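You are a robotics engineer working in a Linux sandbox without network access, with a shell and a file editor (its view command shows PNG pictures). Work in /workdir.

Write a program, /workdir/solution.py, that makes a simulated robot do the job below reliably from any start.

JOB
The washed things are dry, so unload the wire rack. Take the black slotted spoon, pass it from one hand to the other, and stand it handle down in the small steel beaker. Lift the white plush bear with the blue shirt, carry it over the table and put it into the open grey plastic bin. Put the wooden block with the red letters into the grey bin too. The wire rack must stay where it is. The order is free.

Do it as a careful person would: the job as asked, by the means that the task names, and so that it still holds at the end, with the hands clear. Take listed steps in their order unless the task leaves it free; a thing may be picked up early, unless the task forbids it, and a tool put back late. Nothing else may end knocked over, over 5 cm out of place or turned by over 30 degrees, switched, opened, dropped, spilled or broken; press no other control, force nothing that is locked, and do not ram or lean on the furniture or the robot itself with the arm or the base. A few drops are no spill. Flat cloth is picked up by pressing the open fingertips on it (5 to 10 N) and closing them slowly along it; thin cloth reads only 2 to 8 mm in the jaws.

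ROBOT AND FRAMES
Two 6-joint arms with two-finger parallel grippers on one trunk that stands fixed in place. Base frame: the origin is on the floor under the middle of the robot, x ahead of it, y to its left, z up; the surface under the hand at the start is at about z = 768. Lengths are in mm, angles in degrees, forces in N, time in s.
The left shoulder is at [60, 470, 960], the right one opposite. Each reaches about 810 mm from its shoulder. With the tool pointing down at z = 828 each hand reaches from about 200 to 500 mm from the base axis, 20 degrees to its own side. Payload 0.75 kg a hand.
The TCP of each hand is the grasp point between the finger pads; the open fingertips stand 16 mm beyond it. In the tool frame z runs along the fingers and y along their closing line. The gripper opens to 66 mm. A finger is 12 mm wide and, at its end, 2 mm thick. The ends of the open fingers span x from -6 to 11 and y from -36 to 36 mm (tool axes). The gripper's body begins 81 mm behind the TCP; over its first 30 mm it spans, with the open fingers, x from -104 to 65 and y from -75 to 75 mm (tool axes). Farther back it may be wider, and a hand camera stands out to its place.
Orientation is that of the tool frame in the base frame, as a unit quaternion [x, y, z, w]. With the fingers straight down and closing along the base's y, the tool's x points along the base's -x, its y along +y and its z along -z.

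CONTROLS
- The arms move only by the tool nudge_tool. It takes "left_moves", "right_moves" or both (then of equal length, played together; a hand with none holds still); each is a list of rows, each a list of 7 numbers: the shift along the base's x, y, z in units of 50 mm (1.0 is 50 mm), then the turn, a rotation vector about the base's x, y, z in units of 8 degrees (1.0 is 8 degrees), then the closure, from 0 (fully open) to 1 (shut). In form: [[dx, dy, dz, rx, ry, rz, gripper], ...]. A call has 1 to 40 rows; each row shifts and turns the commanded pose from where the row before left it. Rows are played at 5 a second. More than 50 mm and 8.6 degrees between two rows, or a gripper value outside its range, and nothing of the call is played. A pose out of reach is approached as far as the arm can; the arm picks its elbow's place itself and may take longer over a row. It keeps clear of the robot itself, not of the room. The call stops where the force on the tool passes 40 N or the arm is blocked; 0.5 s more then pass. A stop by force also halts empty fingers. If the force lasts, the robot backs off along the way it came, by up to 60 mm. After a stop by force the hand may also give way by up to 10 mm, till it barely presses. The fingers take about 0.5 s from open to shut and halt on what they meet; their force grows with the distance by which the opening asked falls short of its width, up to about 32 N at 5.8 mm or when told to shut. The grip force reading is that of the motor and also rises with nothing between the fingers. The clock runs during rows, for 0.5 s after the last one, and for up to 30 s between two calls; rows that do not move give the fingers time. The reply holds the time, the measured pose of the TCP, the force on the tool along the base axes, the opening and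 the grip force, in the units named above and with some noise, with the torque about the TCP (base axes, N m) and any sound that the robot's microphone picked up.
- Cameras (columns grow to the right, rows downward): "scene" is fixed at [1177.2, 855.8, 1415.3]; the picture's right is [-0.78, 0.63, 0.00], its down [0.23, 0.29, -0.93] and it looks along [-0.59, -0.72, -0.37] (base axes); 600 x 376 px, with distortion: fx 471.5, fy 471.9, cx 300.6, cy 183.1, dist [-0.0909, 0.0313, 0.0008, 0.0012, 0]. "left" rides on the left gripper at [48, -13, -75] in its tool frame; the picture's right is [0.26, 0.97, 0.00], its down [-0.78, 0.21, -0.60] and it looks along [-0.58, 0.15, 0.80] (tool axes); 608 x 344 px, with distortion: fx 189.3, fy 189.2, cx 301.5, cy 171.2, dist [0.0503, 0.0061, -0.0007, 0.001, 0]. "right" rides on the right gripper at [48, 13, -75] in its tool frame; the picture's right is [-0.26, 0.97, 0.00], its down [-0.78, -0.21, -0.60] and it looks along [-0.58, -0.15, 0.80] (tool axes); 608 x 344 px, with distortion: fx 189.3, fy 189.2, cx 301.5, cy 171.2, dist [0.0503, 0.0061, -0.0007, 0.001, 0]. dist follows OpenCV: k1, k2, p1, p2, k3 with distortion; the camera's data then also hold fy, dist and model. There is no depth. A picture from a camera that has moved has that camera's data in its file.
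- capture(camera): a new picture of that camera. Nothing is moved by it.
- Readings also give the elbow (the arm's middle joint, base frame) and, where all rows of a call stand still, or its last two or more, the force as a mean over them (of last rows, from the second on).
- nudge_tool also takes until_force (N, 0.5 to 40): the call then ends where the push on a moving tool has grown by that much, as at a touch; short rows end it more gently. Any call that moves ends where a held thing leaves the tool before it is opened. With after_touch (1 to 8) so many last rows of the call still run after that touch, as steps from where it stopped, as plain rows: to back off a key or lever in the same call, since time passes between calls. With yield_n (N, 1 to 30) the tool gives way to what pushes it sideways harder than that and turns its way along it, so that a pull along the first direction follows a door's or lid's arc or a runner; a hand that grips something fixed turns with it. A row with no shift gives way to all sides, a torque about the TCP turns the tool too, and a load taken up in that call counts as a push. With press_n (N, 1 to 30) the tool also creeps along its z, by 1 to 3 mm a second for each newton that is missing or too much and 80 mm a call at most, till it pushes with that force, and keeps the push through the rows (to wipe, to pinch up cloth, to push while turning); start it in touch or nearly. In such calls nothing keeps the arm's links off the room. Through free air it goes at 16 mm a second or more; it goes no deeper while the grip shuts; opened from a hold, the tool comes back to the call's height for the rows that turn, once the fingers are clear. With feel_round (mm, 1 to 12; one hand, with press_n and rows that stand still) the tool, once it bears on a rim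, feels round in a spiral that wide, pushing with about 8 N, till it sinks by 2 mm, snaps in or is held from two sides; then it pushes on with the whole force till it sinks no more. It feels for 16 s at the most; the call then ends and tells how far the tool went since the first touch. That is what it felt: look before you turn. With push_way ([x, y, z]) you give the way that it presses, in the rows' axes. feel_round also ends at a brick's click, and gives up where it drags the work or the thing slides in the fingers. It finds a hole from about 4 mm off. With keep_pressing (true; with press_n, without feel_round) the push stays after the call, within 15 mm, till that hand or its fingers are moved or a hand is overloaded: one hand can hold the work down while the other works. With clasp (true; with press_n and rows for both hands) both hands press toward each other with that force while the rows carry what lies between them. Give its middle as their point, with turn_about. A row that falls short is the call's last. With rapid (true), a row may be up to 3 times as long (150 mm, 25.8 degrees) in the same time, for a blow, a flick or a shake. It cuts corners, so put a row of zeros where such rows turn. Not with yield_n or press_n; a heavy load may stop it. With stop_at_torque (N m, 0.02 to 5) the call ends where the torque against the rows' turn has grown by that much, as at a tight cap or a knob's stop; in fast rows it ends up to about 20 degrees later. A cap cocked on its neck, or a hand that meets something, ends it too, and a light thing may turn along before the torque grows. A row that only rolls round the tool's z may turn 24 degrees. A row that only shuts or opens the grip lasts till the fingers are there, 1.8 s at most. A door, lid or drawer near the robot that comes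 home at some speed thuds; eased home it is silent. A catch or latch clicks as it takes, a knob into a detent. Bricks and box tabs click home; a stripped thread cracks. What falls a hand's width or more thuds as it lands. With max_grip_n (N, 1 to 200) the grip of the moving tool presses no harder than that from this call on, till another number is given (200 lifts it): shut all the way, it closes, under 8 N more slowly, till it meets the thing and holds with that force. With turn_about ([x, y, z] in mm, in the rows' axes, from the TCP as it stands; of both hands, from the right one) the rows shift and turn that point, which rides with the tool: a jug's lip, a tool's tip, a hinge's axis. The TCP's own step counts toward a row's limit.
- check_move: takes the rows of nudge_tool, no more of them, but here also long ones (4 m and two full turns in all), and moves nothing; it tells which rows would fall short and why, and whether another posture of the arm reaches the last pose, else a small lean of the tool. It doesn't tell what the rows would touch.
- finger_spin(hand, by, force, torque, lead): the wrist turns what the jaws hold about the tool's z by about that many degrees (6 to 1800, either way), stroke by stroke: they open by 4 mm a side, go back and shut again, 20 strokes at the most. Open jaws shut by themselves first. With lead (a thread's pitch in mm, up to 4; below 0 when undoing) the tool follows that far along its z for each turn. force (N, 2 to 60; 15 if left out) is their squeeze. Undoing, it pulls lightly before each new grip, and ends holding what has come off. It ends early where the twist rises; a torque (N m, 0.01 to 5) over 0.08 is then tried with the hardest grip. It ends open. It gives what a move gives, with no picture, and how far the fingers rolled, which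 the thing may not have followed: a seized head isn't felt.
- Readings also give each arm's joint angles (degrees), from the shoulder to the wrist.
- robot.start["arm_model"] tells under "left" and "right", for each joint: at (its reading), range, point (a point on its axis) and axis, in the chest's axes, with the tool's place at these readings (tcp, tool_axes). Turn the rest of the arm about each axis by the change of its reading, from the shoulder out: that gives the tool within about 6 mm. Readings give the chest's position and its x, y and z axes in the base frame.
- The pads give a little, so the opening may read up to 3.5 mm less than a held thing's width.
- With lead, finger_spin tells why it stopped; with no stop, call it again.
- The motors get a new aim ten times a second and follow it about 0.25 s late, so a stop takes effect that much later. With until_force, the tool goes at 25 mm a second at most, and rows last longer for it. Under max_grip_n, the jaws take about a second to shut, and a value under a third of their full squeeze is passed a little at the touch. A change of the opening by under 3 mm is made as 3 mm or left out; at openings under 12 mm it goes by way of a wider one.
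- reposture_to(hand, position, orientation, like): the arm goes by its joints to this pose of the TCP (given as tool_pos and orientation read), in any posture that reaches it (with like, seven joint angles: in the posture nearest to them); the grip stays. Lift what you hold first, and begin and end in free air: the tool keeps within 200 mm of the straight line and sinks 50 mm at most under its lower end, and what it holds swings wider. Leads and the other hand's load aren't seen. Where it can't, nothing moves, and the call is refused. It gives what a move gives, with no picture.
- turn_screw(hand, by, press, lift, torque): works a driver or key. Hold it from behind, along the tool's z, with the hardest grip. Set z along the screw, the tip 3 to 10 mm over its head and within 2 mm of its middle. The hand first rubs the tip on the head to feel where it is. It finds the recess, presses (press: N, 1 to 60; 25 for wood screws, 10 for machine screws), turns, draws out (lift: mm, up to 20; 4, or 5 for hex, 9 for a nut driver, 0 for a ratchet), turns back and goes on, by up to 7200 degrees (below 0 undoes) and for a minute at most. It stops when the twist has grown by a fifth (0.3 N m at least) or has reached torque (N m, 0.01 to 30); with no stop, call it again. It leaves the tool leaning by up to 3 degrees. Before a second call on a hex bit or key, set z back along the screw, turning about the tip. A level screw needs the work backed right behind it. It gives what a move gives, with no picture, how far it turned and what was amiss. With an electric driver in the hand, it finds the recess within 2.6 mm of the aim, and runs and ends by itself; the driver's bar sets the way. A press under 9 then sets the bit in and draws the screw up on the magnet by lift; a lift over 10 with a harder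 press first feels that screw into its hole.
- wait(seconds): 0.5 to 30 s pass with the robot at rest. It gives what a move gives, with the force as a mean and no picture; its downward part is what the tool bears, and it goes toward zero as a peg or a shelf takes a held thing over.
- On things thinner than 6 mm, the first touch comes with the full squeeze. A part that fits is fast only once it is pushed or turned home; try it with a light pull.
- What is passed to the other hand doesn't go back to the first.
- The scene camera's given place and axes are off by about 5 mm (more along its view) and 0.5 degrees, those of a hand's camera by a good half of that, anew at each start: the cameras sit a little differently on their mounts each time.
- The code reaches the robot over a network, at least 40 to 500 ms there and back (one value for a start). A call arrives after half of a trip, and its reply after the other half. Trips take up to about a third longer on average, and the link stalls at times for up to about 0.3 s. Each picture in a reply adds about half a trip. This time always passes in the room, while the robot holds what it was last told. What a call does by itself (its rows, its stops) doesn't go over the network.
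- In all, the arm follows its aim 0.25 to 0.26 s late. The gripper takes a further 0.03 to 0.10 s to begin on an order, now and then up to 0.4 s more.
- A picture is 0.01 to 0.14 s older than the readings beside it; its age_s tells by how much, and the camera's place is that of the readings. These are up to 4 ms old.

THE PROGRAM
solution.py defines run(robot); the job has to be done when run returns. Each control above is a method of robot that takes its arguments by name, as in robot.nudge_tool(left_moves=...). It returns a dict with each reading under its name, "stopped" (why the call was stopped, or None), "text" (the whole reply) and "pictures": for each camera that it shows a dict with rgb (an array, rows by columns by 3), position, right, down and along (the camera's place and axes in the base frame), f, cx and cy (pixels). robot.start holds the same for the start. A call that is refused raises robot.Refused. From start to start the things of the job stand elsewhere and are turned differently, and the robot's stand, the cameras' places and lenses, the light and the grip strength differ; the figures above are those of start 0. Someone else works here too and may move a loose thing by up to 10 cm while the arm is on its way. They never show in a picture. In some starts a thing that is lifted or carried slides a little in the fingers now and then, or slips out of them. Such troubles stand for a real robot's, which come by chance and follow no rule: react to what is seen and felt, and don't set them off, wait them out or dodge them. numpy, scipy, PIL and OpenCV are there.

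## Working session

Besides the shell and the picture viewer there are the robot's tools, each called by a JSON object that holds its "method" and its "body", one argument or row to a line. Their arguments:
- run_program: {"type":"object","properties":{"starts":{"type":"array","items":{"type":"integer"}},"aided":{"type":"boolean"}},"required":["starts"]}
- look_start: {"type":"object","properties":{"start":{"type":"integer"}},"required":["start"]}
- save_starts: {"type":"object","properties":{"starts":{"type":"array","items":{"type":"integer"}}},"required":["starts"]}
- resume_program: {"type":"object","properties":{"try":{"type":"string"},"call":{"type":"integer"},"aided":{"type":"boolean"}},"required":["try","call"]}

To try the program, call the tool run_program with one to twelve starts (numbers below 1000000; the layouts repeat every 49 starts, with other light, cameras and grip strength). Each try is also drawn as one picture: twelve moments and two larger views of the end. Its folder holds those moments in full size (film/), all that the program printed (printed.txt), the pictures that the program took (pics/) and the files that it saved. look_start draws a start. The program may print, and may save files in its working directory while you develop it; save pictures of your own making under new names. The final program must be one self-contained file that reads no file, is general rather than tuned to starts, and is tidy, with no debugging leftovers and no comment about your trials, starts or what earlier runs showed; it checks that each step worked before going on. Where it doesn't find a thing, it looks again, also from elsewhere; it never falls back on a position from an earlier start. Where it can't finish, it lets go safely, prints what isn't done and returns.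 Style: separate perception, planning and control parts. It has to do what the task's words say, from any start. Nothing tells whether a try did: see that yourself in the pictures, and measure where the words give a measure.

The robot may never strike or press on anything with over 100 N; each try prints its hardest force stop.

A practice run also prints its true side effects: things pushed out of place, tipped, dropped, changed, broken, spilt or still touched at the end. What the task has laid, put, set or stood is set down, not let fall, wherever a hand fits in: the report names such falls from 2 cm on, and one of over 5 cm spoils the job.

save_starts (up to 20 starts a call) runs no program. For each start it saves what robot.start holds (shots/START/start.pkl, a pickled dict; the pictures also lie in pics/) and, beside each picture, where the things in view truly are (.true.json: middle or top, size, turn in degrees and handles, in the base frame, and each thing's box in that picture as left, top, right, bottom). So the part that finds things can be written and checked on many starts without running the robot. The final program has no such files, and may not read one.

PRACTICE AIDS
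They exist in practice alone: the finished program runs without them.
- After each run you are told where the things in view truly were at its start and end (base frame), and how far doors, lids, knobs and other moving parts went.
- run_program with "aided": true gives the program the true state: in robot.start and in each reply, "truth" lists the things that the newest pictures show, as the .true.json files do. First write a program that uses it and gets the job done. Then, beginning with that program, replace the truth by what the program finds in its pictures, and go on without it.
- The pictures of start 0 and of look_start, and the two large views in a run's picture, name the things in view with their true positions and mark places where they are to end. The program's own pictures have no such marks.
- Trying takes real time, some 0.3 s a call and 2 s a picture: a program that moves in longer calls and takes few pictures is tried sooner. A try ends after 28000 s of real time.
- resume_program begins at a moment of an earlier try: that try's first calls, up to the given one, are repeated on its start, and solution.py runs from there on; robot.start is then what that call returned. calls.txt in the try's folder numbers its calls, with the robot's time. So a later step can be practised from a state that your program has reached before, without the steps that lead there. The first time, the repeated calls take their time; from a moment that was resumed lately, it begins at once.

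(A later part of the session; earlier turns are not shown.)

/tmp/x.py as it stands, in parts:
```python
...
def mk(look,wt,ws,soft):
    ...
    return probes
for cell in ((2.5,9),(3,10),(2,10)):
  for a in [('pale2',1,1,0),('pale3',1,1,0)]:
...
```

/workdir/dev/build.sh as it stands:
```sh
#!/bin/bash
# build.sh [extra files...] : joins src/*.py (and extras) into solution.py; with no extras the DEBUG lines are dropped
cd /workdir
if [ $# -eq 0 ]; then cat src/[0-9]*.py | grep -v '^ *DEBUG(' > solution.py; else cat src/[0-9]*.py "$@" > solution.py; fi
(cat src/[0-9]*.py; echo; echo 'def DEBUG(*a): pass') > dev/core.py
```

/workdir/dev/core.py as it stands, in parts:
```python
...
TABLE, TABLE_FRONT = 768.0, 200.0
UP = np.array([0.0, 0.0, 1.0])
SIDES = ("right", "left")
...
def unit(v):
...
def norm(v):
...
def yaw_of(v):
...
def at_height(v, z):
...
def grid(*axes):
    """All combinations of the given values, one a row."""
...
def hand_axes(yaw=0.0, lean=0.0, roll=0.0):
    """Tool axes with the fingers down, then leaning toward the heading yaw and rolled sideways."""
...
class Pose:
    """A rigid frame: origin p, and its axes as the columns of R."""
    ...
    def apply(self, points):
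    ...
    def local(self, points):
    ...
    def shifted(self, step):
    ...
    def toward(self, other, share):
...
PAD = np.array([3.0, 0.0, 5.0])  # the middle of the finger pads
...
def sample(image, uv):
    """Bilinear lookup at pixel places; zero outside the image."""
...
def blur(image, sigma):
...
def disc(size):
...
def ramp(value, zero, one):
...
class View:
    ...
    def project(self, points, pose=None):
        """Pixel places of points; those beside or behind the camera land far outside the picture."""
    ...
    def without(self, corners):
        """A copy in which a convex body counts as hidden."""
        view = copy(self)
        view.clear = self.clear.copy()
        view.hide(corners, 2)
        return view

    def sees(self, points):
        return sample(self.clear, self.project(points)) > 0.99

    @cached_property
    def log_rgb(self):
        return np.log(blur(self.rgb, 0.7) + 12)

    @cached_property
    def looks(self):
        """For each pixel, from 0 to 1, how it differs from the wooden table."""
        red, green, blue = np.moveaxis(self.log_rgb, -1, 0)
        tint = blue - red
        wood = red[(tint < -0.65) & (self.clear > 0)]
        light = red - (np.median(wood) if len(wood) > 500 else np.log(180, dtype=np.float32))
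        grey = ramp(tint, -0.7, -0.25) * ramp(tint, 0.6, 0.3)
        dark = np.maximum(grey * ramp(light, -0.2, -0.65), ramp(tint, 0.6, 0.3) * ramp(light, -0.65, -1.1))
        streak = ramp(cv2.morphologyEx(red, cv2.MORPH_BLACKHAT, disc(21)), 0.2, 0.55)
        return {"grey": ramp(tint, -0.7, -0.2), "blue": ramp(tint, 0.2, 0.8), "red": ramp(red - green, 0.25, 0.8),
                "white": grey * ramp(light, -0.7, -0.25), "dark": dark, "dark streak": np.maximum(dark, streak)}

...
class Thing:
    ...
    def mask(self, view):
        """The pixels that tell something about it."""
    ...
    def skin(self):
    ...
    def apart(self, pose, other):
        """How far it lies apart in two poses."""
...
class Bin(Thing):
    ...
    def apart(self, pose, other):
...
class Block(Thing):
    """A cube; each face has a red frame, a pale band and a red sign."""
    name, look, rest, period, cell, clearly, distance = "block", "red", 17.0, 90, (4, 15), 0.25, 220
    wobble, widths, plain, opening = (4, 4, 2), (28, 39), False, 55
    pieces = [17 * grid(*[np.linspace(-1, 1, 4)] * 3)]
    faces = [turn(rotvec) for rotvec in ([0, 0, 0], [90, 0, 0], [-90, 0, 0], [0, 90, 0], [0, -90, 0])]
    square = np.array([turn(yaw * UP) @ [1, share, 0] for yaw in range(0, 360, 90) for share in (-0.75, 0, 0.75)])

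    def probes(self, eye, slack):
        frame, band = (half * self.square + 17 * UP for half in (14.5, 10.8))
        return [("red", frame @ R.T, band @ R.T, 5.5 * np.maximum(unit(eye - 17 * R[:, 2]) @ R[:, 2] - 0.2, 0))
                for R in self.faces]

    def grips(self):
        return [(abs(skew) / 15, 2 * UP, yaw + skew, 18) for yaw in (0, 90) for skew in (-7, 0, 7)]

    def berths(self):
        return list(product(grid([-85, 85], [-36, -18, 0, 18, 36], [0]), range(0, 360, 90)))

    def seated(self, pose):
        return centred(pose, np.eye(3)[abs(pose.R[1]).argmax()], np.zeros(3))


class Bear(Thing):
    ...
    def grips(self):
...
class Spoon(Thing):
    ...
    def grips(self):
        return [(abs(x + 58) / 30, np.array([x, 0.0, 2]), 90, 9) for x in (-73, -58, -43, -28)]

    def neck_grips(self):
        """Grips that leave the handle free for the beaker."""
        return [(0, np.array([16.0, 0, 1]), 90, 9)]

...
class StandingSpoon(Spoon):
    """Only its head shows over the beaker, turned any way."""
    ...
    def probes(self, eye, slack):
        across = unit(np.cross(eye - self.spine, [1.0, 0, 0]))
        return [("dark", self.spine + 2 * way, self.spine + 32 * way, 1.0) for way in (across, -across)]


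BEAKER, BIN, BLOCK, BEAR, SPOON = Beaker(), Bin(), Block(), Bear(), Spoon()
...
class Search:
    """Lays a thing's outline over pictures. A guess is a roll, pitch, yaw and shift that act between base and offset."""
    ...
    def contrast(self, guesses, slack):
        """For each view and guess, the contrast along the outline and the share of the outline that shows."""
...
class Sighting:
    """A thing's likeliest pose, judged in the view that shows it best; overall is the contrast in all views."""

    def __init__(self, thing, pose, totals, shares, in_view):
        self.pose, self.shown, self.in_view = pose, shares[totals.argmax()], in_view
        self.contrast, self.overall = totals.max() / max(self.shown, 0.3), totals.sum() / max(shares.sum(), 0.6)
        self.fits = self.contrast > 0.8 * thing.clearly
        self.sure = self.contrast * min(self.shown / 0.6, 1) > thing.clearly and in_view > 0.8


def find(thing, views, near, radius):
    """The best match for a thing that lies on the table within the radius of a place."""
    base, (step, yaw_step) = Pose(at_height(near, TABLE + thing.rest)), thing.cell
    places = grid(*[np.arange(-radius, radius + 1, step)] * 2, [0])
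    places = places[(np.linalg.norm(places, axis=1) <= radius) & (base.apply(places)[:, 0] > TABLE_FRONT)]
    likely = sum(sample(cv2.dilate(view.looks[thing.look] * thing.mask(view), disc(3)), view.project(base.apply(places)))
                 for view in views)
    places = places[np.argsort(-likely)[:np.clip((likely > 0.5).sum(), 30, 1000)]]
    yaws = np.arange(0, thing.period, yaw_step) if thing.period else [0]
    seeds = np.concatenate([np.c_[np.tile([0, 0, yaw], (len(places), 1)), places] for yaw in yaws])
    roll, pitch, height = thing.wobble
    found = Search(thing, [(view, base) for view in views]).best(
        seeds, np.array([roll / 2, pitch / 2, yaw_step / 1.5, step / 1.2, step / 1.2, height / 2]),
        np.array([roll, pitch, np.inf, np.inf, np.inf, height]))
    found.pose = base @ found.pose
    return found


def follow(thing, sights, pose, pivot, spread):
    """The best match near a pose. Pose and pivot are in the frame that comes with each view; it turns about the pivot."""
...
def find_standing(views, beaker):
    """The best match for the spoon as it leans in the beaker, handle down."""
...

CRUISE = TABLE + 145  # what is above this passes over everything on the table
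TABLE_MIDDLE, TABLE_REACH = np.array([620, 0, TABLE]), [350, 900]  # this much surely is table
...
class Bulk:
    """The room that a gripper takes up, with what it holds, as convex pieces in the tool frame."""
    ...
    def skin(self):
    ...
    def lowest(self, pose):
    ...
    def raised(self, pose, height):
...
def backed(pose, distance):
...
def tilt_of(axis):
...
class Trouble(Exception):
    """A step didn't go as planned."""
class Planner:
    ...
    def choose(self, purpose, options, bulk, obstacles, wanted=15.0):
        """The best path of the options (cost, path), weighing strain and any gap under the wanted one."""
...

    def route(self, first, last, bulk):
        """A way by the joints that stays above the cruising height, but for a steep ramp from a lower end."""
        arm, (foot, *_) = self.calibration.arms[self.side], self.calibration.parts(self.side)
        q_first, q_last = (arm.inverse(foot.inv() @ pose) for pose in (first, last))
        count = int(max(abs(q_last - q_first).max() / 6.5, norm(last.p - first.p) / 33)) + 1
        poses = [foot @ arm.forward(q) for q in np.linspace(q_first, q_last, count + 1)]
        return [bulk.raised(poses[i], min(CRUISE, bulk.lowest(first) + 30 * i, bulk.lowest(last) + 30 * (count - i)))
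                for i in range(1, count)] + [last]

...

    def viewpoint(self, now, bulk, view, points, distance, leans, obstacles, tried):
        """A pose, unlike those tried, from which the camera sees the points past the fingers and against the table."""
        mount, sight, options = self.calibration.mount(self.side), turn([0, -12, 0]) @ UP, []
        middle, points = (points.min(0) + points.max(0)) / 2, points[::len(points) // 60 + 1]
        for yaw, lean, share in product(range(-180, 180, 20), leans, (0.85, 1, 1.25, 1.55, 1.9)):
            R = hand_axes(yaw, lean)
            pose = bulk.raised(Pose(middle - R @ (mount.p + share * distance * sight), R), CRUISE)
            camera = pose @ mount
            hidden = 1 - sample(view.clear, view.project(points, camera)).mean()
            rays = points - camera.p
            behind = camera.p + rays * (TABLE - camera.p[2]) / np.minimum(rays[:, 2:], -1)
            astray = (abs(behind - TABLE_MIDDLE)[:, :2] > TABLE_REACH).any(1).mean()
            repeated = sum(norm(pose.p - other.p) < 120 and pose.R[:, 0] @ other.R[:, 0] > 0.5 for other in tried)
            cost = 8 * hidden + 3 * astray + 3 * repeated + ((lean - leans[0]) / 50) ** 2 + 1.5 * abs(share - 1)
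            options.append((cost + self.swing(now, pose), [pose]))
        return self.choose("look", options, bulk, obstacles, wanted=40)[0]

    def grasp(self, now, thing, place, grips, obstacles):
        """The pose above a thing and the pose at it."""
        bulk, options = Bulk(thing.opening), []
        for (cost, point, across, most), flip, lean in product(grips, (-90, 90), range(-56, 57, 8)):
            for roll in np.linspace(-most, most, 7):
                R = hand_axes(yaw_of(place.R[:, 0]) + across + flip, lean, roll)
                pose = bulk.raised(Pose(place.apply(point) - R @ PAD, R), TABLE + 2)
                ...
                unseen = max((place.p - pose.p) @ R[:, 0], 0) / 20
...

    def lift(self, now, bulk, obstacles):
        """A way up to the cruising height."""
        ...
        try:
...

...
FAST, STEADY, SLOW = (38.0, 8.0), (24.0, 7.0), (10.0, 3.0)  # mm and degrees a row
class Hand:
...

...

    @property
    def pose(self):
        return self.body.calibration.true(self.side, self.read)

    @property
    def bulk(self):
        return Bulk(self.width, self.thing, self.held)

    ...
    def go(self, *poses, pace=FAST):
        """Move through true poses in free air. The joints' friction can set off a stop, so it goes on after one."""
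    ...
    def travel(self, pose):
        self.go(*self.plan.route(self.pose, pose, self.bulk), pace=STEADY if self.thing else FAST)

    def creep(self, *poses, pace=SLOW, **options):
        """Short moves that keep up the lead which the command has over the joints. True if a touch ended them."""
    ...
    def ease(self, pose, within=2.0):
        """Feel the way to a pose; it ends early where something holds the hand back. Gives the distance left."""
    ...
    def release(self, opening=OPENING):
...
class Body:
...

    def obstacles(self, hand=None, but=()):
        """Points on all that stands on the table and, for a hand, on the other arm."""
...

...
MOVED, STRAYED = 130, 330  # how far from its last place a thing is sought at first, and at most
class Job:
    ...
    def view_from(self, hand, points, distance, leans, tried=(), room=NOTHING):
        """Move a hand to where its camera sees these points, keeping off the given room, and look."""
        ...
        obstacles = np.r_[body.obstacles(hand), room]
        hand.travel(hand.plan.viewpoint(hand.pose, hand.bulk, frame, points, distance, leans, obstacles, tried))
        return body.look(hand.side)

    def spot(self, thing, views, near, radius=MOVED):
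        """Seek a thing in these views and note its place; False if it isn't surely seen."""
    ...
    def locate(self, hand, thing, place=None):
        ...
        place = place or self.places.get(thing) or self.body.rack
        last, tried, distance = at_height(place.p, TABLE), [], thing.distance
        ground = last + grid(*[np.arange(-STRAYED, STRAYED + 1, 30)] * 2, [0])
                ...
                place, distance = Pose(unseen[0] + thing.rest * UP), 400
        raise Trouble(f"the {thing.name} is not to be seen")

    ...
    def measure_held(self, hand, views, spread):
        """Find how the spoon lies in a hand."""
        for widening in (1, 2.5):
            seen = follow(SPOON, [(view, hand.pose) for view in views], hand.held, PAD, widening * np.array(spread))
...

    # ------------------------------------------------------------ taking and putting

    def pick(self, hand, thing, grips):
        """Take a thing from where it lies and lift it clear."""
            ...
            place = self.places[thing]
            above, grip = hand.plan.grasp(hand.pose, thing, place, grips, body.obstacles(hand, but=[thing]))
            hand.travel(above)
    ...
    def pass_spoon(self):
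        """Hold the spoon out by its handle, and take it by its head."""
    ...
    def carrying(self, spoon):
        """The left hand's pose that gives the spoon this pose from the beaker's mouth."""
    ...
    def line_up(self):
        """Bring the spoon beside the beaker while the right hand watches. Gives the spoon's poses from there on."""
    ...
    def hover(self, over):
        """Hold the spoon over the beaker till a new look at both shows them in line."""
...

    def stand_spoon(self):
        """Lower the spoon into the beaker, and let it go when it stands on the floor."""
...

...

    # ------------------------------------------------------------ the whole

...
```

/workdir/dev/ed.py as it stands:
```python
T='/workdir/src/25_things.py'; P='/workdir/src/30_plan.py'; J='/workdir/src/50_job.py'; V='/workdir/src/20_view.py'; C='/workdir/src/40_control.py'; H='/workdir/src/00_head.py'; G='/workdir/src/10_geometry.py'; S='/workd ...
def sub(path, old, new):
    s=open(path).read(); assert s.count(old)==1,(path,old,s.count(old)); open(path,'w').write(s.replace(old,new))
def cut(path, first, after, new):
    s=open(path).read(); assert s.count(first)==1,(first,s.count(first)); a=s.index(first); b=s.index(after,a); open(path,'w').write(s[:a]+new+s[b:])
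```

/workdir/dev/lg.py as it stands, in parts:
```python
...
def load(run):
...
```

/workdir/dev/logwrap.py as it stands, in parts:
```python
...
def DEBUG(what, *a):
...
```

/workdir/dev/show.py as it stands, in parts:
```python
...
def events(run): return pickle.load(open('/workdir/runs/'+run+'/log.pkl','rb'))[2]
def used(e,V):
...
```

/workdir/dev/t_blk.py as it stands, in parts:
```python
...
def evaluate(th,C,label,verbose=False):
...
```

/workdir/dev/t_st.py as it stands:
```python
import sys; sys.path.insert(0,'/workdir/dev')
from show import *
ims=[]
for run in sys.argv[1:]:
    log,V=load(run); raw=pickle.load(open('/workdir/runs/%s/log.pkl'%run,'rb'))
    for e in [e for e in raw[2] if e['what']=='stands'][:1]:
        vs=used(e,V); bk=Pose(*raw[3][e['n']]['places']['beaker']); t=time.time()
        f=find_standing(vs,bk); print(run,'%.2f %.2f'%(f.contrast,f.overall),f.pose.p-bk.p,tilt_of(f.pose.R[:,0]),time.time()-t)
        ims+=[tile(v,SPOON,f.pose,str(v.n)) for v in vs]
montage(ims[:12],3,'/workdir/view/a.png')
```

```bash
cd /workdir && python - <<'E'
import sys; sys.path.insert(0,'dev')
from ed import *
cut(T,"    likely = sum(sample(cv2.dilate","    seeds = np.concatenate([np.c_","""    likely, yaws = 0, np.arange(0, thing.period, yaw_step) if thing.period else [0]
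    for view in views:
        look = view.looks[thing.look] * thing.mask(view)
        likely = likely + sample(cv2.dilate(look, disc(3)) + blur(look, 7), view.project(base.apply(places)))
    places = places[np.argsort(-likely)[:min(max((likely > 0.6).sum(), 6000 // len(yaws)), 1000)]]
""")
E
dev/build.sh dev/logwrap.py; python - <<'E'
s=open('/tmp/x.py').read(); s=s[:s.index('for cell in')]
s+="""
for cell in ((4,15),(3,10)):
  for a in [('pale2',1,1,0),('pale3',1,1,0),(None,1,1,0)]:
    if a[0] is None: continue
    BLOCK.cell=cell; BLOCK.probes=mk(*a); t=time.time(); evaluate(BLOCK,C,str(a)+str(cell)); print(time.time()-t)
"""
open('/tmp/x.py','w').write(s)
E
python /tmp/x.py
```

```text
    009_start2:104 d393 c 0.26 [ 2.4 -2.2 -4.2 44.6] neg 0.10
    013_start2:52 d469 c 0.13 [ 66.1 138.6  -4.5  37.4] neg 0.13
('pale2', 1, 1, 0)(4, 15) 42 ok 40 near [0.46 0.61 0.69] far [0.22 0.24 0.45] neg [0.15 0.21 0.28] err sd [1.11 1.87 1.42 0.67]
24.186217308044434
    009_start2:13 d223 c 0.20 [-11.5   0.8  -0.5   0.1] neg 0.05
    009_start2:104 d393 c 0.02 [-57.6  44.7  -4.    6.8] neg 0.01
    013_start2:52 d469 c 0.01 [ 65.9 139.1  -4.   39.4] neg 0.01
    014_start3:52 d143 c 0.41 [-11.4  -2.8   0.2  32. ] neg 0.05
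    014_start4:44 d221 c 0.28 [ -3.5   5.6  -0.3 -43.8] neg 0.03
    014_start4:66 d224 c 0.38 [  7.3   1.6  -5.3 -44.9] neg 0.03
    014_start5:10 d217 c 0.11 [-11.5   1.3  -0.3   1. ] neg 0.01
('pale3', 1, 1, 0)(4, 15) 42 ok 35 near [0.2  0.27 0.43] far [0.04 0.05 0.19] neg [0.03 0.04 0.05] err sd [1.15 1.99 1.36 0.92]
24.658716678619385
    009_start2:104 d393 c 0.13 [-70.3  60.7  -4.1  -3.8] neg 0.10
    013_start2:52 d469 c 0.13 [ 65.  139.2  -3.9  36.3] neg 0.13
    014_start3:52 d143 c 0.45 [  3.   -3.8   0.1 -43.7] neg 0.16
('pale2', 1, 1, 0)(3, 10) 42 ok 39 near [0.46 0.61 0.69] far [0.22 0.24 0.45] neg [0.15 0.22 0.35] err sd [1.16 1.88 1.43 0.66]
23.820712327957153
    009_start2:13 d223 c 0.20 [-11.5   0.9   0.    0.6] neg 0.05
    009_start2:27 d309 c 0.18 [ -2.3   5.4   0.3 -40.7] neg 0.04
    009_start2:104 d393 c 0.01 [-16.9  72.2  -4.  -44.5] neg 0.01
    013_start2:52 d469 c 0.01 [ 66.1 139.1  -4.   39.8] neg 0.02
    014_start4:42 d230 c 0.23 [ -3.3   5.   -0.1 -41.3] neg 0.02
    014_start4:44 d221 c 0.28 [-3.   5.6 -0.3 44.9] neg 0.03
    014_start4:66 d224 c 0.38 [  6.7   1.4  -4.7 -44.8] neg 0.02
    014_start5:10 d217 c 0.10 [-15.    2.4  -0.2 -20.8] neg 0.02
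    014_start5:50 d218 c 0.28 [-3.1  6.  -0.7 44.8] neg 0.02
('pale3', 1, 1, 0)(3, 10) 42 ok 33 near [0.2  0.3  0.51] far [0.04 0.05 0.18] neg [0.03 0.04 0.05] err sd [1.27 1.86 1.35 1.1 ]
25.11898899078369
```

```bash
cd /workdir && python - <<'E'
s=open('/tmp/x.py').read(); s=s[:s.index('for cell in')]
s+="""
BLOCK.probes=mk('pale2',1,1,0); np.set_printoptions(precision=2)
for v,t in C:
  if v.name in('014_start3:52','014_start4:44','014_start4:66'):
    f=follow(BLOCK,[(v,t)],Pose(),np.zeros(3),[1,1,2,2,2,1]); print(v.name,f.contrast,f.pose.p)
    for k in range(4):
        g=find(BLOCK,[v],t.p+np.random.uniform(-60,60,3),130); print('  ',g.contrast,err(BLOCK,g.pose,t))
    S=Search(BLOCK,[(v,t@f.pose)])
    for ax in (2,3,4):
        G=np.zeros((13,6)); G[:,ax]=np.arange(-6,7)*(3 if ax==2 else 1); print(S.contrast(G,2.7)[0][0])
"""
open('/tmp/y.py','w').write(s)
E
python /tmp/y.py
```

```text
014_start3:52 0.7815815229467625 [-0.79  0.46 -1.14]
   0.44341817490838725 [  2.98  -3.95   0.33 -44.47]
   0.7427889777689962 [-0.32  0.03 -0.56 -0.34]
   0.787714044287253 [ 0.94  1.19 -1.98 -0.82]
   0.784886724220045 [ 0.91  0.97 -1.92 -1.08]
[0.26 0.34 0.42 0.47 0.51 0.61 0.68 0.63 0.53 0.49 0.47 0.4  0.32]
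[0.03 0.08 0.16 0.2  0.34 0.6  0.68 0.6  0.38 0.22 0.17 0.04 0.03]
[0.08 0.14 0.14 0.11 0.31 0.56 0.68 0.52 0.23 0.11 0.14 0.17 0.13]
014_start4:44 0.6520614599188169 [-0.97  0.79 -0.01]
   0.6523712476094563 [ 0.66  1.48 -0.02  0.42]
   0.6531806824107964 [ 0.84  1.71  0.09 -0.04]
   0.6500679242114225 [0.64 1.24 0.38 0.88]
   0.6508516781032087 [0.57 1.41 0.09 0.5 ]
[0.39 0.45 0.49 0.52 0.53 0.53 0.54 0.54 0.52 0.51 0.49 0.46 0.41]
[0.09 0.14 0.2  0.26 0.38 0.51 0.54 0.49 0.36 0.23 0.16 0.11 0.12]
[0.15 0.19 0.21 0.24 0.38 0.51 0.54 0.49 0.32 0.21 0.19 0.13 0.1 ]
014_start4:66 0.5980827709039053 [-2.71  2.08 -0.37]
   0.6098523301382859 [ 2.27 -1.98 -4.5   0.04]
   0.6076514621575674 [ 2.49 -1.93 -3.77 -0.16]
   0.6078263384600479 [ 2.67 -2.25 -3.97  0.14]
   0.6069885777930419 [ 2.86 -2.34 -2.77  0.41]
[0.38 0.43 0.46 0.46 0.49 0.51 0.53 0.51 0.48 0.47 0.48 0.46 0.4 ]
[0.07 0.11 0.17 0.21 0.3  0.45 0.53 0.46 0.33 0.25 0.2  0.17 0.15]
[0.19 0.23 0.24 0.26 0.33 0.46 0.53 0.44 0.31 0.2  0.19 0.19 0.13]
```

```bash
cd /workdir && python - <<'E'
s=open('/tmp/x.py').read(); s=s[:s.index('for cell in')]
s+="""
C=C*2
for cell in ((2,15),(2.5,15),(2.5,22.5)):
  for a in [('pale2',1,1,0),('pale2',1,1,1)]:
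    BLOCK.cell=cell; BLOCK.probes=mk(*a); t=time.time(); evaluate(BLOCK,C,str(a)+str(cell)); print(time.time()-t)
"""
open('/tmp/x.py','w').write(s)
E
python /tmp/x.py | grep -v "start2:104\|013_start2:52"
```

```text
('pale2', 1, 1, 0)(2, 15) 84 ok 80 near [0.46 0.61 0.69] far [0.22 0.24 0.45] neg [0.14 0.21 0.26] err sd [1.13 1.81 1.34 0.75]
52.64793920516968
('pale2', 1, 1, 1)(2, 15) 84 ok 80 near [0.46 0.62 0.69] far [0.28 0.28 0.44] neg [0.15 0.24 0.29] err sd [1.12 1.81 1.33 0.52]
55.17490029335022
('pale2', 1, 1, 0)(2.5, 15) 84 ok 80 near [0.46 0.61 0.69] far [0.22 0.24 0.45] neg [0.15 0.25 0.35] err sd [1.09 1.83 1.37 0.74]
49.65880870819092
    009_start2:10 d258 c 0.20 [-86.7 -99.   -0.1   7.8] neg 0.20
('pale2', 1, 1, 1)(2.5, 15) 84 ok 79 near [0.46 0.62 0.69] far [0.28 0.28 0.44] neg [0.16 0.23 0.29] err sd [1.06 1.81 1.34 0.6 ]
57.70057034492493
('pale2', 1, 1, 0)(2.5, 22.5) 84 ok 80 near [0.46 0.61 0.69] far [0.23 0.24 0.45] neg [0.15 0.22 0.29] err sd [1.15 1.8  1.38 0.73]
45.8199098110199
    009_start2:10 d258 c 0.23 [-9.8  0.6  0.1  7.5] neg 0.20
    009_start2:10 d258 c 0.20 [ -86.8 -100.6   -0.4   -7.2] neg 0.20
('pale2', 1, 1, 1)(2.5, 22.5) 84 ok 78 near [0.46 0.62 0.69] far [0.28 0.28 0.44] neg [0.15 0.25 0.29] err sd [1.15 1.79 1.36 0.65]
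43.62672734260559
```

```bash
cd /workdir && python - <<'E'
import sys; sys.path.insert(0,'dev')
from ed import *
sub(V,'''"white": grey * ramp(light, -0.7, -0.25), "dark": dark, "dark streak": np.maximum(dark, streak)}''','''"white": grey * ramp(light, -0.7, -0.25), "dark": dark, "dark streak": np.maximum(dark, streak),
                "pale": ramp(green - blur(green, 6), -0.15, 0.2) * ramp(tint, -0.05, -0.15)}''')
sub(T,'"block", "red", 17.0, 90, (4, 15), 0.25, 220','"block", "red", 17.0, 90, (2, 15), 0.42, 220')
cut(T,"        frame, band = (half * self.square","    def grips(self):\n        return [(abs(skew) / 15","""        probes = []
        for R in self.faces:
            frame, band = ((half * self.square + 17 * UP) @ R.T for half in (14.5, 10.8))
            weight = 11 * np.maximum(unit(eye - 17 * R[:, 2]) @ R[:, 2] - 0.2, 0) / 2
            probes += [("red", frame, band, weight), ("pale", band, frame, weight)]
        return probes

""")
sub(T,"weight = 11 * np.maximum(unit(eye - 17 * R[:, 2]) @ R[:, 2] - 0.2, 0) / 2","weight = 5.5 * np.maximum(unit(eye - 17 * R[:, 2]) @ R[:, 2] - 0.2, 0)")
E
dev/build.sh dev/logwrap.py; python dev/t_blk.py block; cat > /tmp/y.py <<'E'
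import sys; sys.path.insert(0,'/workdir/dev')
from t_blk import *
for run in sorted(glob.glob('/workdir/runs/01[4]*'))+['009_start2','010_start2']:
    run=run.split('/')[-1]; log,V=load(run)
    for e in events(run):
        if e['thing']=='spoon' and e['what'] in('spot','confirm') and e['n']<125:
            t=[t for t in log[e['n']][2]['truth'] if 'spoon' in t['name']]
            if not t: continue
            t=t[0]; p=Pose(*e['pose']); a=np.radians(t['tilt']-90)
            print(run,e['n'],e['what'],'tilt',t['tilt'],'est %.0f'%tilt_of(p.R[:,0]),'z at -58: est %.1f true %.1f'%(p.apply([-58,0,0])[2],t['centre'][2]+62*np.sin(a)+2),'head z est %.1f'%p.apply([100,0,-7])[2],t.get('foot_top_z'))
    for e in events(run):
        if e['what']=='held':
            raw=pickle.load(open('/workdir/runs/%s/log.pkl'%run,'rb')); h=raw[3][e['n']+1]['hands']['right']
            if h[2]=='spoon':
                H=Pose(*h[3]); x=-H.p[0]/H.R[0,0]+3/H.R[0,0]; print('    held: handle x at pad %.0f, z in tool %.1f'%(x,H.apply([x,0,0])[2]))
E
python /tmp/y.py
```

```text
    009_start2:104 d393 c 0.13 [-70.2  60.7  -4.1  -3.4] neg 0.08
    013_start2:52 d469 c 0.13 [ 64.4 139.9  -3.7  37. ] neg 0.13
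block 42 ok 40 near [0.46 0.61 0.69] far [0.23 0.24 0.45] neg [0.14 0.21 0.26] err sd [1.13 1.82 1.38 0.75]
014_start3 92 spot tilt 99 est 98 z at -58: est 789.5 true 790.7 head z est 761.5 [758.0, 801.0]
014_start3 95 confirm tilt 99 est 98 z at -58: est 789.1 true 790.7 head z est 761.1 [758.0, 801.0]
014_start3 97 confirm tilt 99 est 98 z at -58: est 789.1 true 790.7 head z est 759.8 [758.0, 801.0]
    held: handle x at pad -58, z in tool 9.9
014_start4 15 spot tilt 99 est 94 z at -58: est 778.8 true 790.7 head z est 761.6 [758.0, 801.0]
014_start4 69 spot tilt 99 est 100 z at -58: est 793.9 true 790.7 head z est 759.3 [758.0, 801.0]
014_start4 71 confirm tilt 99 est 100 z at -58: est 793.6 true 790.7 head z est 758.9 [758.0, 801.0]
014_start4 75 confirm tilt 99 est 100 z at -58: est 793.5 true 790.7 head z est 759.4 [758.0, 801.0]
    held: handle x at pad -59, z in tool 13.6
014_start5 73 spot tilt 99 est 106 z at -58: est 797.8 true 790.7 head z est 748.5 [758.0, 801.0]
014_start5 76 confirm tilt 99 est 105 z at -58: est 798.0 true 790.7 head z est 749.2 [758.0, 801.0]
014_start5 79 confirm tilt 99 est 105 z at -58: est 797.9 true 790.7 head z est 750.1 [758.0, 801.0]
014_start5 86 spot tilt 94 est 96 z at -58: est 786.1 true 784.3 head z est 761.5 [765.0, 792.0]
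014_start5 89 confirm tilt 94 est 96 z at -58: est 786.5 true 784.3 head z est 762.0 [765.0, 792.0]
014_start5 92 confirm tilt 94 est 96 z at -58: est 786.7 true 784.3 head z est 762.4 [765.0, 792.0]
    held: handle x at pad -76, z in tool 9.2
014_start7 95 spot tilt 99 est 108 z at -58: est 796.2 true 790.7 head z est 742.0 [758.0, 801.0]
014_start7 97 confirm tilt 99 est 107 z at -58: est 797.2 true 790.7 head z est 744.4 [758.0, 801.0]
014_start7 99 confirm tilt 99 est 108 z at -58: est 797.7 true 790.7 head z est 742.9 [758.0, 801.0]
    held: handle x at pad -62, z in tool 14.2
    held: handle x at pad -62, z in tool 14.2
009_start2 13 spot tilt 99 est 96 z at -58: est 784.2 true 790.7 head z est 760.4 [758.0, 801.0]
009_start2 15 spot tilt 99 est 94 z at -58: est 779.9 true 790.7 head z est 761.7 [758.0, 801.0]
009_start2 27 spot tilt 99 est 97 z at -58: est 783.3 true 790.7 head z est 758.3 [758.0, 801.0]
009_start2 68 spot tilt 99 est 99 z at -58: est 783.1 true 790.7 head z est 752.7 [758.0, 801.0]
009_start2 109 spot tilt 99 est 97 z at -58: est 786.1 true 790.7 head z est 760.0 [758.0, 801.0]
009_start2 111 confirm tilt 99 est 97 z at -58: est 786.4 true 790.7 head z est 759.4 [758.0, 801.0]
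009_start2 114 confirm tilt 99 est 98 z at -58: est 786.6 true 790.7 head z est 758.7 [758.0, 801.0]
    held: handle x at pad -56, z in tool 5.2
    held: handle x at pad -56, z in tool 5.2
    held: handle x at pad -56, z in tool 5.2
    held: handle x at pad -56, z in tool 5.2
    held: handle x at pad -56, z in tool 5.2
    held: handle x at pad -56, z in tool 5.2
    held: handle x at pad -56, z in tool 5.2
    held: handle x at pad -56, z in tool 5.2
    held: handle x at pad -56, z in tool 5.2
    held: handle x at pad -56, z in tool 5.2
    held: handle x at pad -57, z in tool 6.5Traceback (most recent call last):
  File "/tmp/y.py", line 13, in <module>
    raw=pickle.load(open('/workdir/runs/%s/log.pkl'%run,'rb')); h=raw[3][e['n']+1]['hands']['right']
                                                                  ~~~~~~^^^^^^^^^^
KeyError: 152
```

```bash
cd /workdir && cat > /tmp/y.py <<'E'
import sys; sys.path.insert(0,'/workdir/dev')
from t_blk import *
import core
np.set_printoptions(precision=2)
def probes(self, eye, slack):
    across = unit(np.cross(eye - self.spine, [1.0, 0, 0]))
    return [("near dark", self.spine + 0*way, self.spine + 34 * way, 1.0) for way in (across, -across)]
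def per(f,vs,bk):
    return np.array([(lambda c:c[0,0,0]/max(c[1,0,0],.5))(Search(StandingSpoon(),[(v.without(bk.apply(BEAKER.skin[::5])),f.pose)]).contrast(np.zeros((1,6)),1.5)) for v in vs])
P=[];N=[]
for run in sorted(glob.glob('/workdir/runs/01*')):
    run=run.split('/')[-1]; log,V=load(run); raw=pickle.load(open('/workdir/runs/%s/log.pkl'%run,'rb'))
    for e in raw[2]:
        if e['what']=='stands' and e['n'] in raw[3]:
            P.append((run,e['n'],used(e,V),Pose(*raw[3][e['n']]['places']['beaker'])))
    if run.startswith('014'):
        bk=P[-1][3]; n0=[e['n'] for e in raw[2] if e['what']=='held'][0]
        vs=[v for v in V if v.n<n0 and v.sees(bk.p+UP*50)]; 
        N.append((run,0,vs,bk))
for name in('old','new'):
    if name=='new':
        StandingSpoon.probes=probes
        for c in P+N:
            for v in c[2]: v.looks['near dark']=cv2.dilate(v.looks['dark streak' if len(sys.argv)>1 else 'dark'],disc(5))
    print(name)
    for run,n,vs,bk in P+N:
        for v in vs: v.looks
        f=find_standing(vs,bk); c=per(f,vs,bk); print('  ',run,n,c if n else np.sort(c)[-3:],len(vs))
E
python /tmp/y.py; python /tmp/y.py 1 | sed -n '/new/,$p'
```

```text
old
   010_start2 126 [0.   0.   0.36] 3
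   013_start2 38 [0.08 0.6  0.87] 3
   014_start3 137 [0.   0.89 0.92] 3
   014_start4 123 [0.92 0.55 0.71] 3
   014_start5 130 [0.22 0.77 0.94] 3
   014_start7 139 [0.79 0.04 0.64] 3
   014_start7 144 [0.82 0.13 0.  ] 3
   014_start7 149 [0.78 0.13 0.17] 3
   014_start3 0 [0.22 0.23 0.23] 7
   014_start4 0 [0.01 0.31 0.33] 9
   014_start5 0 [0.4  0.41 0.42] 9
   014_start7 0 [0.48 0.49 0.5 ] 16
new
   010_start2 126 [0.   0.   0.43] 3
   013_start2 38 [0.19 0.99 0.95] 3
   014_start3 137 [0.   0.99 1.  ] 3
   014_start4 123 [0.97 0.86 0.99] 3
   014_start5 130 [0.34 1.   0.94] 3
   014_start7 139 [0.64 0.34 0.94] 3
   014_start7 144 [0.6  0.41 0.42] 3
   014_start7 149 [0.71 0.35 0.85] 3
   014_start3 0 [0.34 0.38 0.46] 7
   014_start4 0 [0.23 0.24 0.37] 9
   014_start5 0 [0.45 0.46 0.46] 9
   014_start7 0 [0.68 0.68 0.69] 16
new
   010_start2 126 [0.   0.   0.45] 3
   013_start2 38 [0.31 1.   0.96] 3
   014_start3 137 [0. 1. 1.] 3
   014_start4 123 [0.73 1.   1.  ] 3
   014_start5 130 [0.31 1.   1.  ] 3
   014_start7 139 [0.54 1.   0.99] 3
   014_start7 144 [0.54 1.   0.79] 3
   014_start7 149 [0.65 0.98 1.  ] 3
   014_start3 0 [0.   0.39 0.53] 7
   014_start4 0 [0.31 0.48 0.55] 9
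   014_start5 0 [0.44 0.44 0.45] 9
   014_start7 0 [0.61 0.61 0.61] 16
```

```bash
cd /workdir && python - <<'E'
import sys; sys.path.insert(0,'dev')
from ed import *
# looks
cut(V,'''        streak = ramp(cv2.morphologyEx(red''','''    @cached_property
    def tabletop''','''        streak = np.maximum(dark, ramp(cv2.morphologyEx(red, cv2.MORPH_BLACKHAT, disc(21)), 0.2, 0.55))
        return {"grey": ramp(tint, -0.7, -0.2), "blue": ramp(tint, 0.2, 0.8), "red": ramp(red - green, 0.25, 0.8),
                "pale": ramp(green - blur(green, 6), -0.15, 0.2) * ramp(tint, -0.05, -0.15),
                "white": grey * ramp(light, -0.7, -0.25), "dark": dark, "dark streak": streak,
                "near dark": cv2.dilate(streak, disc(5))}

''')
sub(T,'''return [("dark", self.spine + 2 * way, self.spine + 32 * way, 1.0) for way in (across, -across)]''','''return [("near dark", self.spine + 0 * way, self.spine + 34 * way, 1.0) for way in (across, -across)]''')
sub(T,'''judged in the view that shows it best; overall is the contrast in all views."""''','''judged in the view that shows it best; second is the next view's contrast."""''')
sub(T,'''        self.contrast, self.overall = totals.max() / max(self.shown, 0.3), totals.sum() / max(shares.sum(), 0.6)
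        self.fits = self.contrast > 0.8 * thing.clearly
''','''        self.contrast = totals.max() / max(self.shown, 0.3)
        self.second = np.sort(np.r_[0, totals / np.maximum(shares, 0.5)])[-2]
        self.fits = self.contrast > 0.72 * thing.clearly
''')
# deeper spoon grips, fingers kept over the wires
sub(T,'''return [(abs(x + 58) / 30, np.array([x, 0.0, 2]), 90, 9) for x in (-73, -58, -43, -28)]''','''return [(abs(x + 58) / 30, np.array([x, 0.0, -6]), 90, 9) for x in (-73, -58, -43, -28)]''')
sub(T,'''return [(0, np.array([16.0, 0, 1]), 90, 9)]''','''return [(0, np.array([16.0, 0, -5]), 90, 9)]''')
cut(P,'''    def grasp(self''','''    def lift(self''','''    def grasp(self, thing, place, grips, obstacles):
        """The pose above a thing and the pose at it, where the closing fingers pass over whatever lies below it."""
        bulk, options = Bulk(thing.opening), []
        close_by = obstacles[np.linalg.norm(obstacles - place.p, axis=1) < 130]
        for (cost, point, across, most), flip, lean in product(grips, (-90, 90), range(-56, 57, 8)):
            for roll in np.linspace(-most, most, 7):
                R = hand_axes(yaw_of(place.R[:, 0]) + across + flip, lean, roll)
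                pose = bulk.raised(Pose(place.apply(point) - R @ PAD, R), TABLE + 2)
                swept = pose.local(close_by) - PAD
                shallower = 15.5 - swept[(abs(swept) < [10, thing.opening / 2, 15.5]).all(1), 2].min(initial=15.5)
                pose = backed(pose, shallower)
                above = backed(pose, (CRUISE - 15 - bulk.lowest(pose)) / max(-R[2, 2], 0.6))
                unseen = max((place.p - pose.p) @ R[:, 0], 0) / 20
                awkward = (lean / 40) ** 2 + (roll / most) ** 2 + (shallower / 6) ** 2
                options.append((cost + unseen + awkward, [above, pose]))
        return self.choose(f"take the {thing.name}", options, bulk, obstacles)

''')
sub(J,"hand.plan.grasp(hand.pose, thing,","hand.plan.grasp(thing,")
# cruising height that heeds a standing spoon
sub(P,'''    def route(self, first, last, bulk):
        """A way by the joints that stays above the cruising height, but''','''    def route(self, first, last, bulk, height):
        """A way by the joints that stays above a height, but''')
sub(P,"min(CRUISE, bulk.lowest(first)","min(height, bulk.lowest(first)")
sub(P,"def viewpoint(self, now, bulk, view, points, distance, leans, obstacles, tried):","def viewpoint(self, now, bulk, height, view, points, distance, leans, obstacles, tried):")
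sub(P,"share * distance * sight), R), CRUISE)","share * distance * sight), R), height)")
sub(P,"CRUISE = TABLE + 145  # what is above this passes over everything on the table","CRUISE = TABLE + 145  # what is above this passes over the rack, the bin and the empty beaker")
sub(C,"self.plan.route(self.pose, pose, self.bulk)","self.plan.route(self.pose, pose, self.bulk, self.body.cruise)")
sub(C,'''    def obstacles(self, hand=None''','''    @property
    def cruise(self):
        """The height above which a hand passes over everything on the table."""
        return max([CRUISE] + [place.apply(thing.skin)[:, 2].max() + 30 for thing, place in self.places.items()])

    def obstacles(self, hand=None''')
cut(J,'''        hand.travel(hand.plan.viewpoint(''','''        return body.look(hand.side)''','''        wish = frame, points, distance, leans, obstacles, tried
        hand.travel(hand.plan.viewpoint(hand.pose, hand.bulk, body.cruise, *wish))
''')
cut(J,'''        last, tried, distance = at_height''','''        raise Trouble(f"the {thing.name} is not to be seen")''','''        last, tried, sought, distance = at_height(place.p, TABLE), [], [], thing.distance
        ground = last + grid(*[np.arange(-STRAYED, STRAYED + 1, 30)] * 2, [0])
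        unseen = sorted(ground[ground[:, 0] > TABLE_FRONT + 40], key=lambda point: norm(point - last))
        for attempt in range(8):
            view = self.view_from(hand, place.apply(thing.skin), distance, thing.leans, tried)
            if self.spot(thing, [view], place.p):
                return view
            tried.append(hand.pose)
            unseen = [point for point, seen in zip(unseen, view.sees(np.array(unseen))) if not seen] or [last]
            guess = find(thing, [view, self.body.look("scene")], last, STRAYED)
            DEBUG("hint", thing, guess)
            promising = guess.sure or (attempt % 2 == 0 and guess.contrast > thing.clearly / 2)
            if promising and sum(norm(guess.pose.p - other) < 50 for other in sought) < 2:
                place, distance = guess.pose, thing.distance
                sought.append(place.p)
            else:
                place, distance = Pose(unseen[0] + thing.rest * UP), 400
''')
cut(J,'''        for widening in (1, 2.5):''','''    # ------------------------------------------------------------ taking and putting''','''        sights = [(view, hand.pose) for view in views]
        seen = follow(SPOON, sights, hand.held, PAD, spread)
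        DEBUG("held", SPOON, seen, hand.pose, hand)
        if seen.contrast < 0.75:
            farther = follow(SPOON, sights, hand.held, PAD, 2.5 * np.array(spread))
            DEBUG("held", SPOON, farther, hand.pose, hand)
            if farther.shown > 0.5 and farther.contrast > seen.contrast + 0.05:
                seen = farther
        if not seen.fits:
            raise Trouble(f"the spoon is not to be seen in the {hand.side} hand")
        hand.held = seen.pose

''')
cut(J,'''    def stand_spoon(self):''','''    # ------------------------------------------------------------ the whole''','''    def lower(self, over, inside, bottom):
        """Feel the spoon down to the beaker's floor, and see that the beaker is still round it."""
        hand = self.left
        path = [self.carrying(spoon) for spoon in (over, inside, inside.toward(bottom, 0.5), bottom)]
        for step, pose in enumerate(path[1:]):
            short = hand.ease(pose, within=5)
            DEBUG("eased", hand, pose)
            if short > 20:
                hand.creep(*path[step::-1])
                raise Trouble("something keeps the spoon out of the beaker")
        seen = find(BEAKER, [self.body.look(self.right.side)], self.places[BEAKER].p, MOVED)
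        DEBUG("hint", BEAKER, seen)
        if seen.sure and BEAKER.apart(seen.pose, self.places[BEAKER]) > 30:
            hand.creep(*path[::-1])
            raise Trouble("the beaker has been moved")

    def stand_spoon(self):
        """Lower the spoon into the beaker, let it go there, and draw the hand back."""
        hand = self.left
        over, inside, bottom = self.line_up()
        self.hover(over)
        try:
            self.lower(over, inside, bottom)
        except Trouble:
            if hand.thing:
                raise
        self.places[SPOON] = bottom.shifted(self.places[BEAKER].p)
        hand.release()
        hand.go(backed(hand.pose, 60), pace=SLOW)
        hand.go(backed(hand.pose, 40))

    def spoon_stands(self):
        """Tell if two views show the spoon upright in the beaker; if need be, look from several sides."""
        if tilt_of(self.places[SPOON].R[:, 0]) > 45:
            return False
        beaker, tried = self.places[BEAKER], []
        views = [self.body.look(camera) for camera in ("scene", *SIDES)]
        for _ in range(3):
            seen = find_standing(views, beaker)
            DEBUG("stands", SPOON, seen)
            DEBUG("second", seen.second)
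            if seen.second > 0.7:
                return True
            tried.append(self.left.pose)
            views.append(self.view_from(self.left, beaker.apply(BEAKER.skin) + 100 * UP, 280, BEAKER.leans, tried))
        return find_standing(views, beaker).second > 0.7

    def move_spoon(self):
        if not self.passed:
            if not self.right.thing:
                self.pick(self.right, SPOON, SPOON.grips())
            self.pass_spoon()
        elif not self.left.thing:
            if self.spoon_stands():
                return
            self.pick(self.left, SPOON, SPOON.neck_grips())
        self.stand_spoon()
        if not self.spoon_stands():
            raise Trouble("the spoon doesn't stand in the beaker")

''')
sub(T,'''return [("near dark", self.spine + 0 * way, self.spine + 34 * way, 1.0) for way in (across, -across)]''','''return [("near dark", self.spine + way, self.spine + 34 * way, 1.0) for way in (across, -across)]''')
E
dev/build.sh dev/logwrap.py; cat dev/fake.py; sed -i 's/f.overall/f.second/' dev/t_st.py; python dev/t_st.py 014_start7 014_start5 014_start3 014_start4
```

```text
# a kinematic stand-in for the robot, to test planning on all layouts
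import sys; sys.path.insert(0,'/workdir/dev')
from t_find import *
import core, geo
class Fake:
    Refused=KeyError
    def __init__(s,st): s.start=st
def dbg(what,*a):
    if isinstance(a[0],Planner):
        pl,cost,path,bulk,ob=a
        R.append('%s %.1f/%.0f/%.0f'%(what.split()[0],cost,min(bulk.gap(p,ob) for p in path),tilt_of(-path[-1].R[:,2])))
core.DEBUG=dbg
def vp(b,h,pts,d,leans):
    frame=b.view(h.side,b.robot.start['pictures'][h.side],own_only=True)
    p=h.plan.viewpoint(h.pose,h.bulk,frame,pts,d,leans,b.obstacles(h),()); h.read=p
    R[-1]+='@%.0f'%norm((p@camera_mount(h.side)).p-pts.mean(0))
for s in eval(sys.argv[1]):
    R=[]; t0=time.time(); st=geo.start(s); T=geo.truth(s); b=Body(Fake(st)); r,l=b.hands['right'],b.hands['left']
    b.rack=Pose(at_height(T['wire rack']['centre'],TABLE),turn([0,0,-1]))
    for th in (BIN,BEAKER): 
        t=true_pose(th,T,Pose())
        b.places[th]=t or Pose([560,-600,843],turn([0,0,s*40]))
    b.places[BEAR]=b.rack@Pose([53,-59,38],turn([0,0,59])); b.places[BLOCK]=b.rack@Pose([60,80,17]); b.places[SPOON]=b.rack@Pose([-126,19,12],turn([0,0,187])@turn([0,7.5,0]))
    try:
        l.read=l.plan.lookout(b.rack.p); R.append('out %.1f %.1f'%(l.plan.strain(l.read),r.plan.strain(r.plan.lookout(b.rack.p))))
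        vp(b,r,b.rack.apply(RACK_POINTS*[1,1,0]),400,BIN.leans)
        for th in (BEAR,BLOCK,SPOON):
            r.width=66; r.thing=None; l.read=l.plan.lookout(b.rack.p)
            above,g=r.plan.grasp(r.pose,th,b.places[th],th.grips(),b.obstacles(r,but=[th]))
            r.read=g; r.thing=th; r.held=th.seated(g.inv()@b.places.pop(th)); r.width={BEAR:12,BLOCK:33,SPOON:8}[th]
            r.read=r.plan.lift(g,r.bulk,b.obstacles(r))[1]
            if th is not SPOON:
                box=b.places[BIN]; berths=[(at_height(box.apply(spot),TABLE+BIN.floor),yaw_of(box.R[:,0])+yaw) for spot,yaw in th.berths()]
                a,d=r.plan.drop_off(r.pose,r.bulk,th,r.held,berths,range(-32,33,8),b.obstacles()); b.places[th]=d@r.held; r.read=a
                if th is BEAR: vp(b,l,box.apply(BIN.skin),BIN.distance,(30,45,55))
        offer,flip=l.plan.handover(r.plan,r.held,b.obstacles()); sp=offer@r.held; g=l.plan.receive(sp,flip)[-1]
        R.append('flip%d %s'%(flip,sp.p.round())); l.read=g; r.read=backed(offer,110); r.thing=None; r.width=66
        l.thing=SPOON; l.held=g.inv()@sp; l.width=3; bk=b.places[BEAKER]
        c=[p.shifted(bk.p)@l.held.inv() for p in l.plan.insertion(g,Bulk(5),l.held,bk.p,b.obstacles())]
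        pts=np.r_[bk.apply(BEAKER.skin[::4]),(c[1]@l.held).apply(SPOON.pieces[0])]
        room=np.concatenate([p.apply(l.bulk.skin) for p in c])
        frame=b.view('right',st['pictures']['right'],own_only=True)
        p=r.plan.viewpoint(r.pose,r.bulk,frame,pts,310,(15,0,30,45),np.r_[b.obstacles(r),room],())
        r.read=p; R.append('cam-mouth %s'%((p@camera_mount('right')).p-bk.p).round())
        R.append('route gap %.0f'%min(l.bulk.gap(q,b.obstacles(l,but=[BEAKER])[len(RACK_POINTS):]) for q in l.plan.route(g,c[0],l.bulk)))
        R=R[-6:]
    except Trouble as e: R.append('TROUBLE %s'%e)
    print(s,b.places[BIN].p[:2].round(),' | '.join(R),'%.1fs'%(time.time()-t0))
014_start7 0.98 0.98 [-25.4  -3.2  -2.9] 19.50991262143607 0.21157336235046387
014_start5 0.98 0.98 [-1.  24.3 -9.2] 24.65790554090984 0.21046042442321777
014_start3 0.99 0.99 [-27.    3.2   1.6] 19.12888762189243 0.21468710899353027
014_start4 1.00 1.00 [-3.5 17.7  5.6] 15.276953238314796 0.19951272010803223
```

```bash
cd /workdir && python - <<'E'
import sys; sys.path.insert(0,'dev')
from ed import *
sub(J,'''        self.hover(over)
        try:
            self.lower''','''        try:
            self.hover(over)
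            self.lower''')
F='/workdir/dev/fake.py'
sub(F,"h.plan.viewpoint(h.pose,h.bulk,frame","h.plan.viewpoint(h.pose,h.bulk,b.cruise,frame")
sub(F,"r.plan.viewpoint(r.pose,r.bulk,frame","r.plan.viewpoint(r.pose,r.bulk,b.cruise,frame")
sub(F,"r.plan.grasp(r.pose,th,b.places[th],th.grips(),b.obstacles(r,but=[th]))","r.plan.grasp(th,b.places[th],th.grips(),b.obstacles(r,but=[th])); R[-1]+=' tip%.0f %s'%(Bulk(th.opening).lowest(g)-TABLE,b.places[th].local(g.apply(PAD)).round())")
sub(F,"l.plan.route(g,c[0],l.bulk)","l.plan.route(g,c[0],l.bulk,b.cruise)")
sub(F,"R=R[-6:]","R=[r for r in R if r.startswith('take')] if len(sys.argv)>2 else R")
E
dev/build.sh dev/logwrap.py; python dev/fake.py "range(0,49,4)" 1
```

```text
0 [ 567. -461.] take 0.6/13/16 tip20 [ 2. -0. -3.] | take 1.3/11/27 tip2 [0. 0. 2.] | take 0.5/18/10 tip3 [-59.   0.  -1.] | take 0.1/40/69 2.2s
4 [ 489. -546.] take 0.6/13/16 tip20 [ 2.  0. -3.] | take 0.8/13/14 tip2 [0. 0. 3.] | take 0.4/19/9 tip5 [-59.   0.  -1.] | take 0.1/40/69 2.1s
8 [ 560. -600.] take 0.6/13/16 tip20 [ 2.  0. -3.] | take 0.8/13/14 tip2 [0. 0. 3.] | take 0.4/19/9 tip5 [-59.   0.  -1.] | take 0.1/40/69 2.4s
12 [ 354. -395.] take 0.6/13/16 tip20 [ 2.  0. -3.] | take 0.8/13/14 tip2 [0. 0. 3.] | take 0.4/19/9 tip5 [-59.   0.  -1.] | take 0.1/40/69 2.9s
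16 [ 522. -527.] take 0.6/13/16 tip20 [ 2. -0. -3.] | take 1.3/11/27 tip2 [0. 0. 2.] | take 0.5/19/9 tip5 [-59.   0.  -1.] | take 0.1/40/69 2.8s
20 [ 536. -536.] take 0.6/13/16 tip20 [ 2.  0. -3.] | take 0.7/13/12 tip2 [0. 0. 2.] | take 0.4/19/9 tip5 [-59.   0.  -1.] | take 0.1/40/69 1.9s
24 [ 518. -463.] take 0.6/13/16 tip20 [ 2.  0. -3.] | take 0.8/13/14 tip2 [0. 0. 3.] | take 0.4/19/9 tip5 [-59.   0.  -1.] | take 0.1/40/69 2.1s
28 [ 341. -566.] take 0.6/13/16 tip20 [ 2.  0. -3.] | take 0.7/13/12 tip2 [0. 0. 2.] | take 0.4/19/9 tip5 [-59.   0.  -1.] | take 0.1/40/69 2.2s
32 [ 465. -415.] take 0.6/13/16 tip20 [ 2. -0. -3.] | take 2.4/11/30 tip2 [0. 0. 5.] | take 1.4/18/10 tip3 [-59.   0.  -1.] | take 0.1/40/69 3.3s
36 [ 560. -600.] take 0.6/13/16 tip20 [ 2.  0. -3.] | take 0.8/13/14 tip2 [0. 0. 3.] | take 0.4/19/9 tip5 [-59.   0.  -1.] | take 0.1/40/69 2.7s
40 [ 465. -541.] take 0.6/13/16 tip20 [ 2. -0. -3.] | take 1.3/11/27 tip2 [0. 0. 2.] | take 0.5/19/9 tip5 [-59.   0.  -1.] | take 0.1/40/69 2.7s
44 [ 381. -392.] take 0.6/13/16 tip20 [ 2.  0. -3.] | take 1.4/11/27 tip2 [0. 0. 2.] | take 0.5/18/10 tip3 [-59.   0.  -1.] | take 0.1/40/69 2.6s
48 [ 409. -443.] take 0.6/13/16 tip20 [ 2.  0. -3.] | take 1.4/11/27 tip2 [0. 0. 2.] | take 0.5/18/10 tip3 [-59.   0.  -1.] | take 0.1/40/69 2.9s
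```

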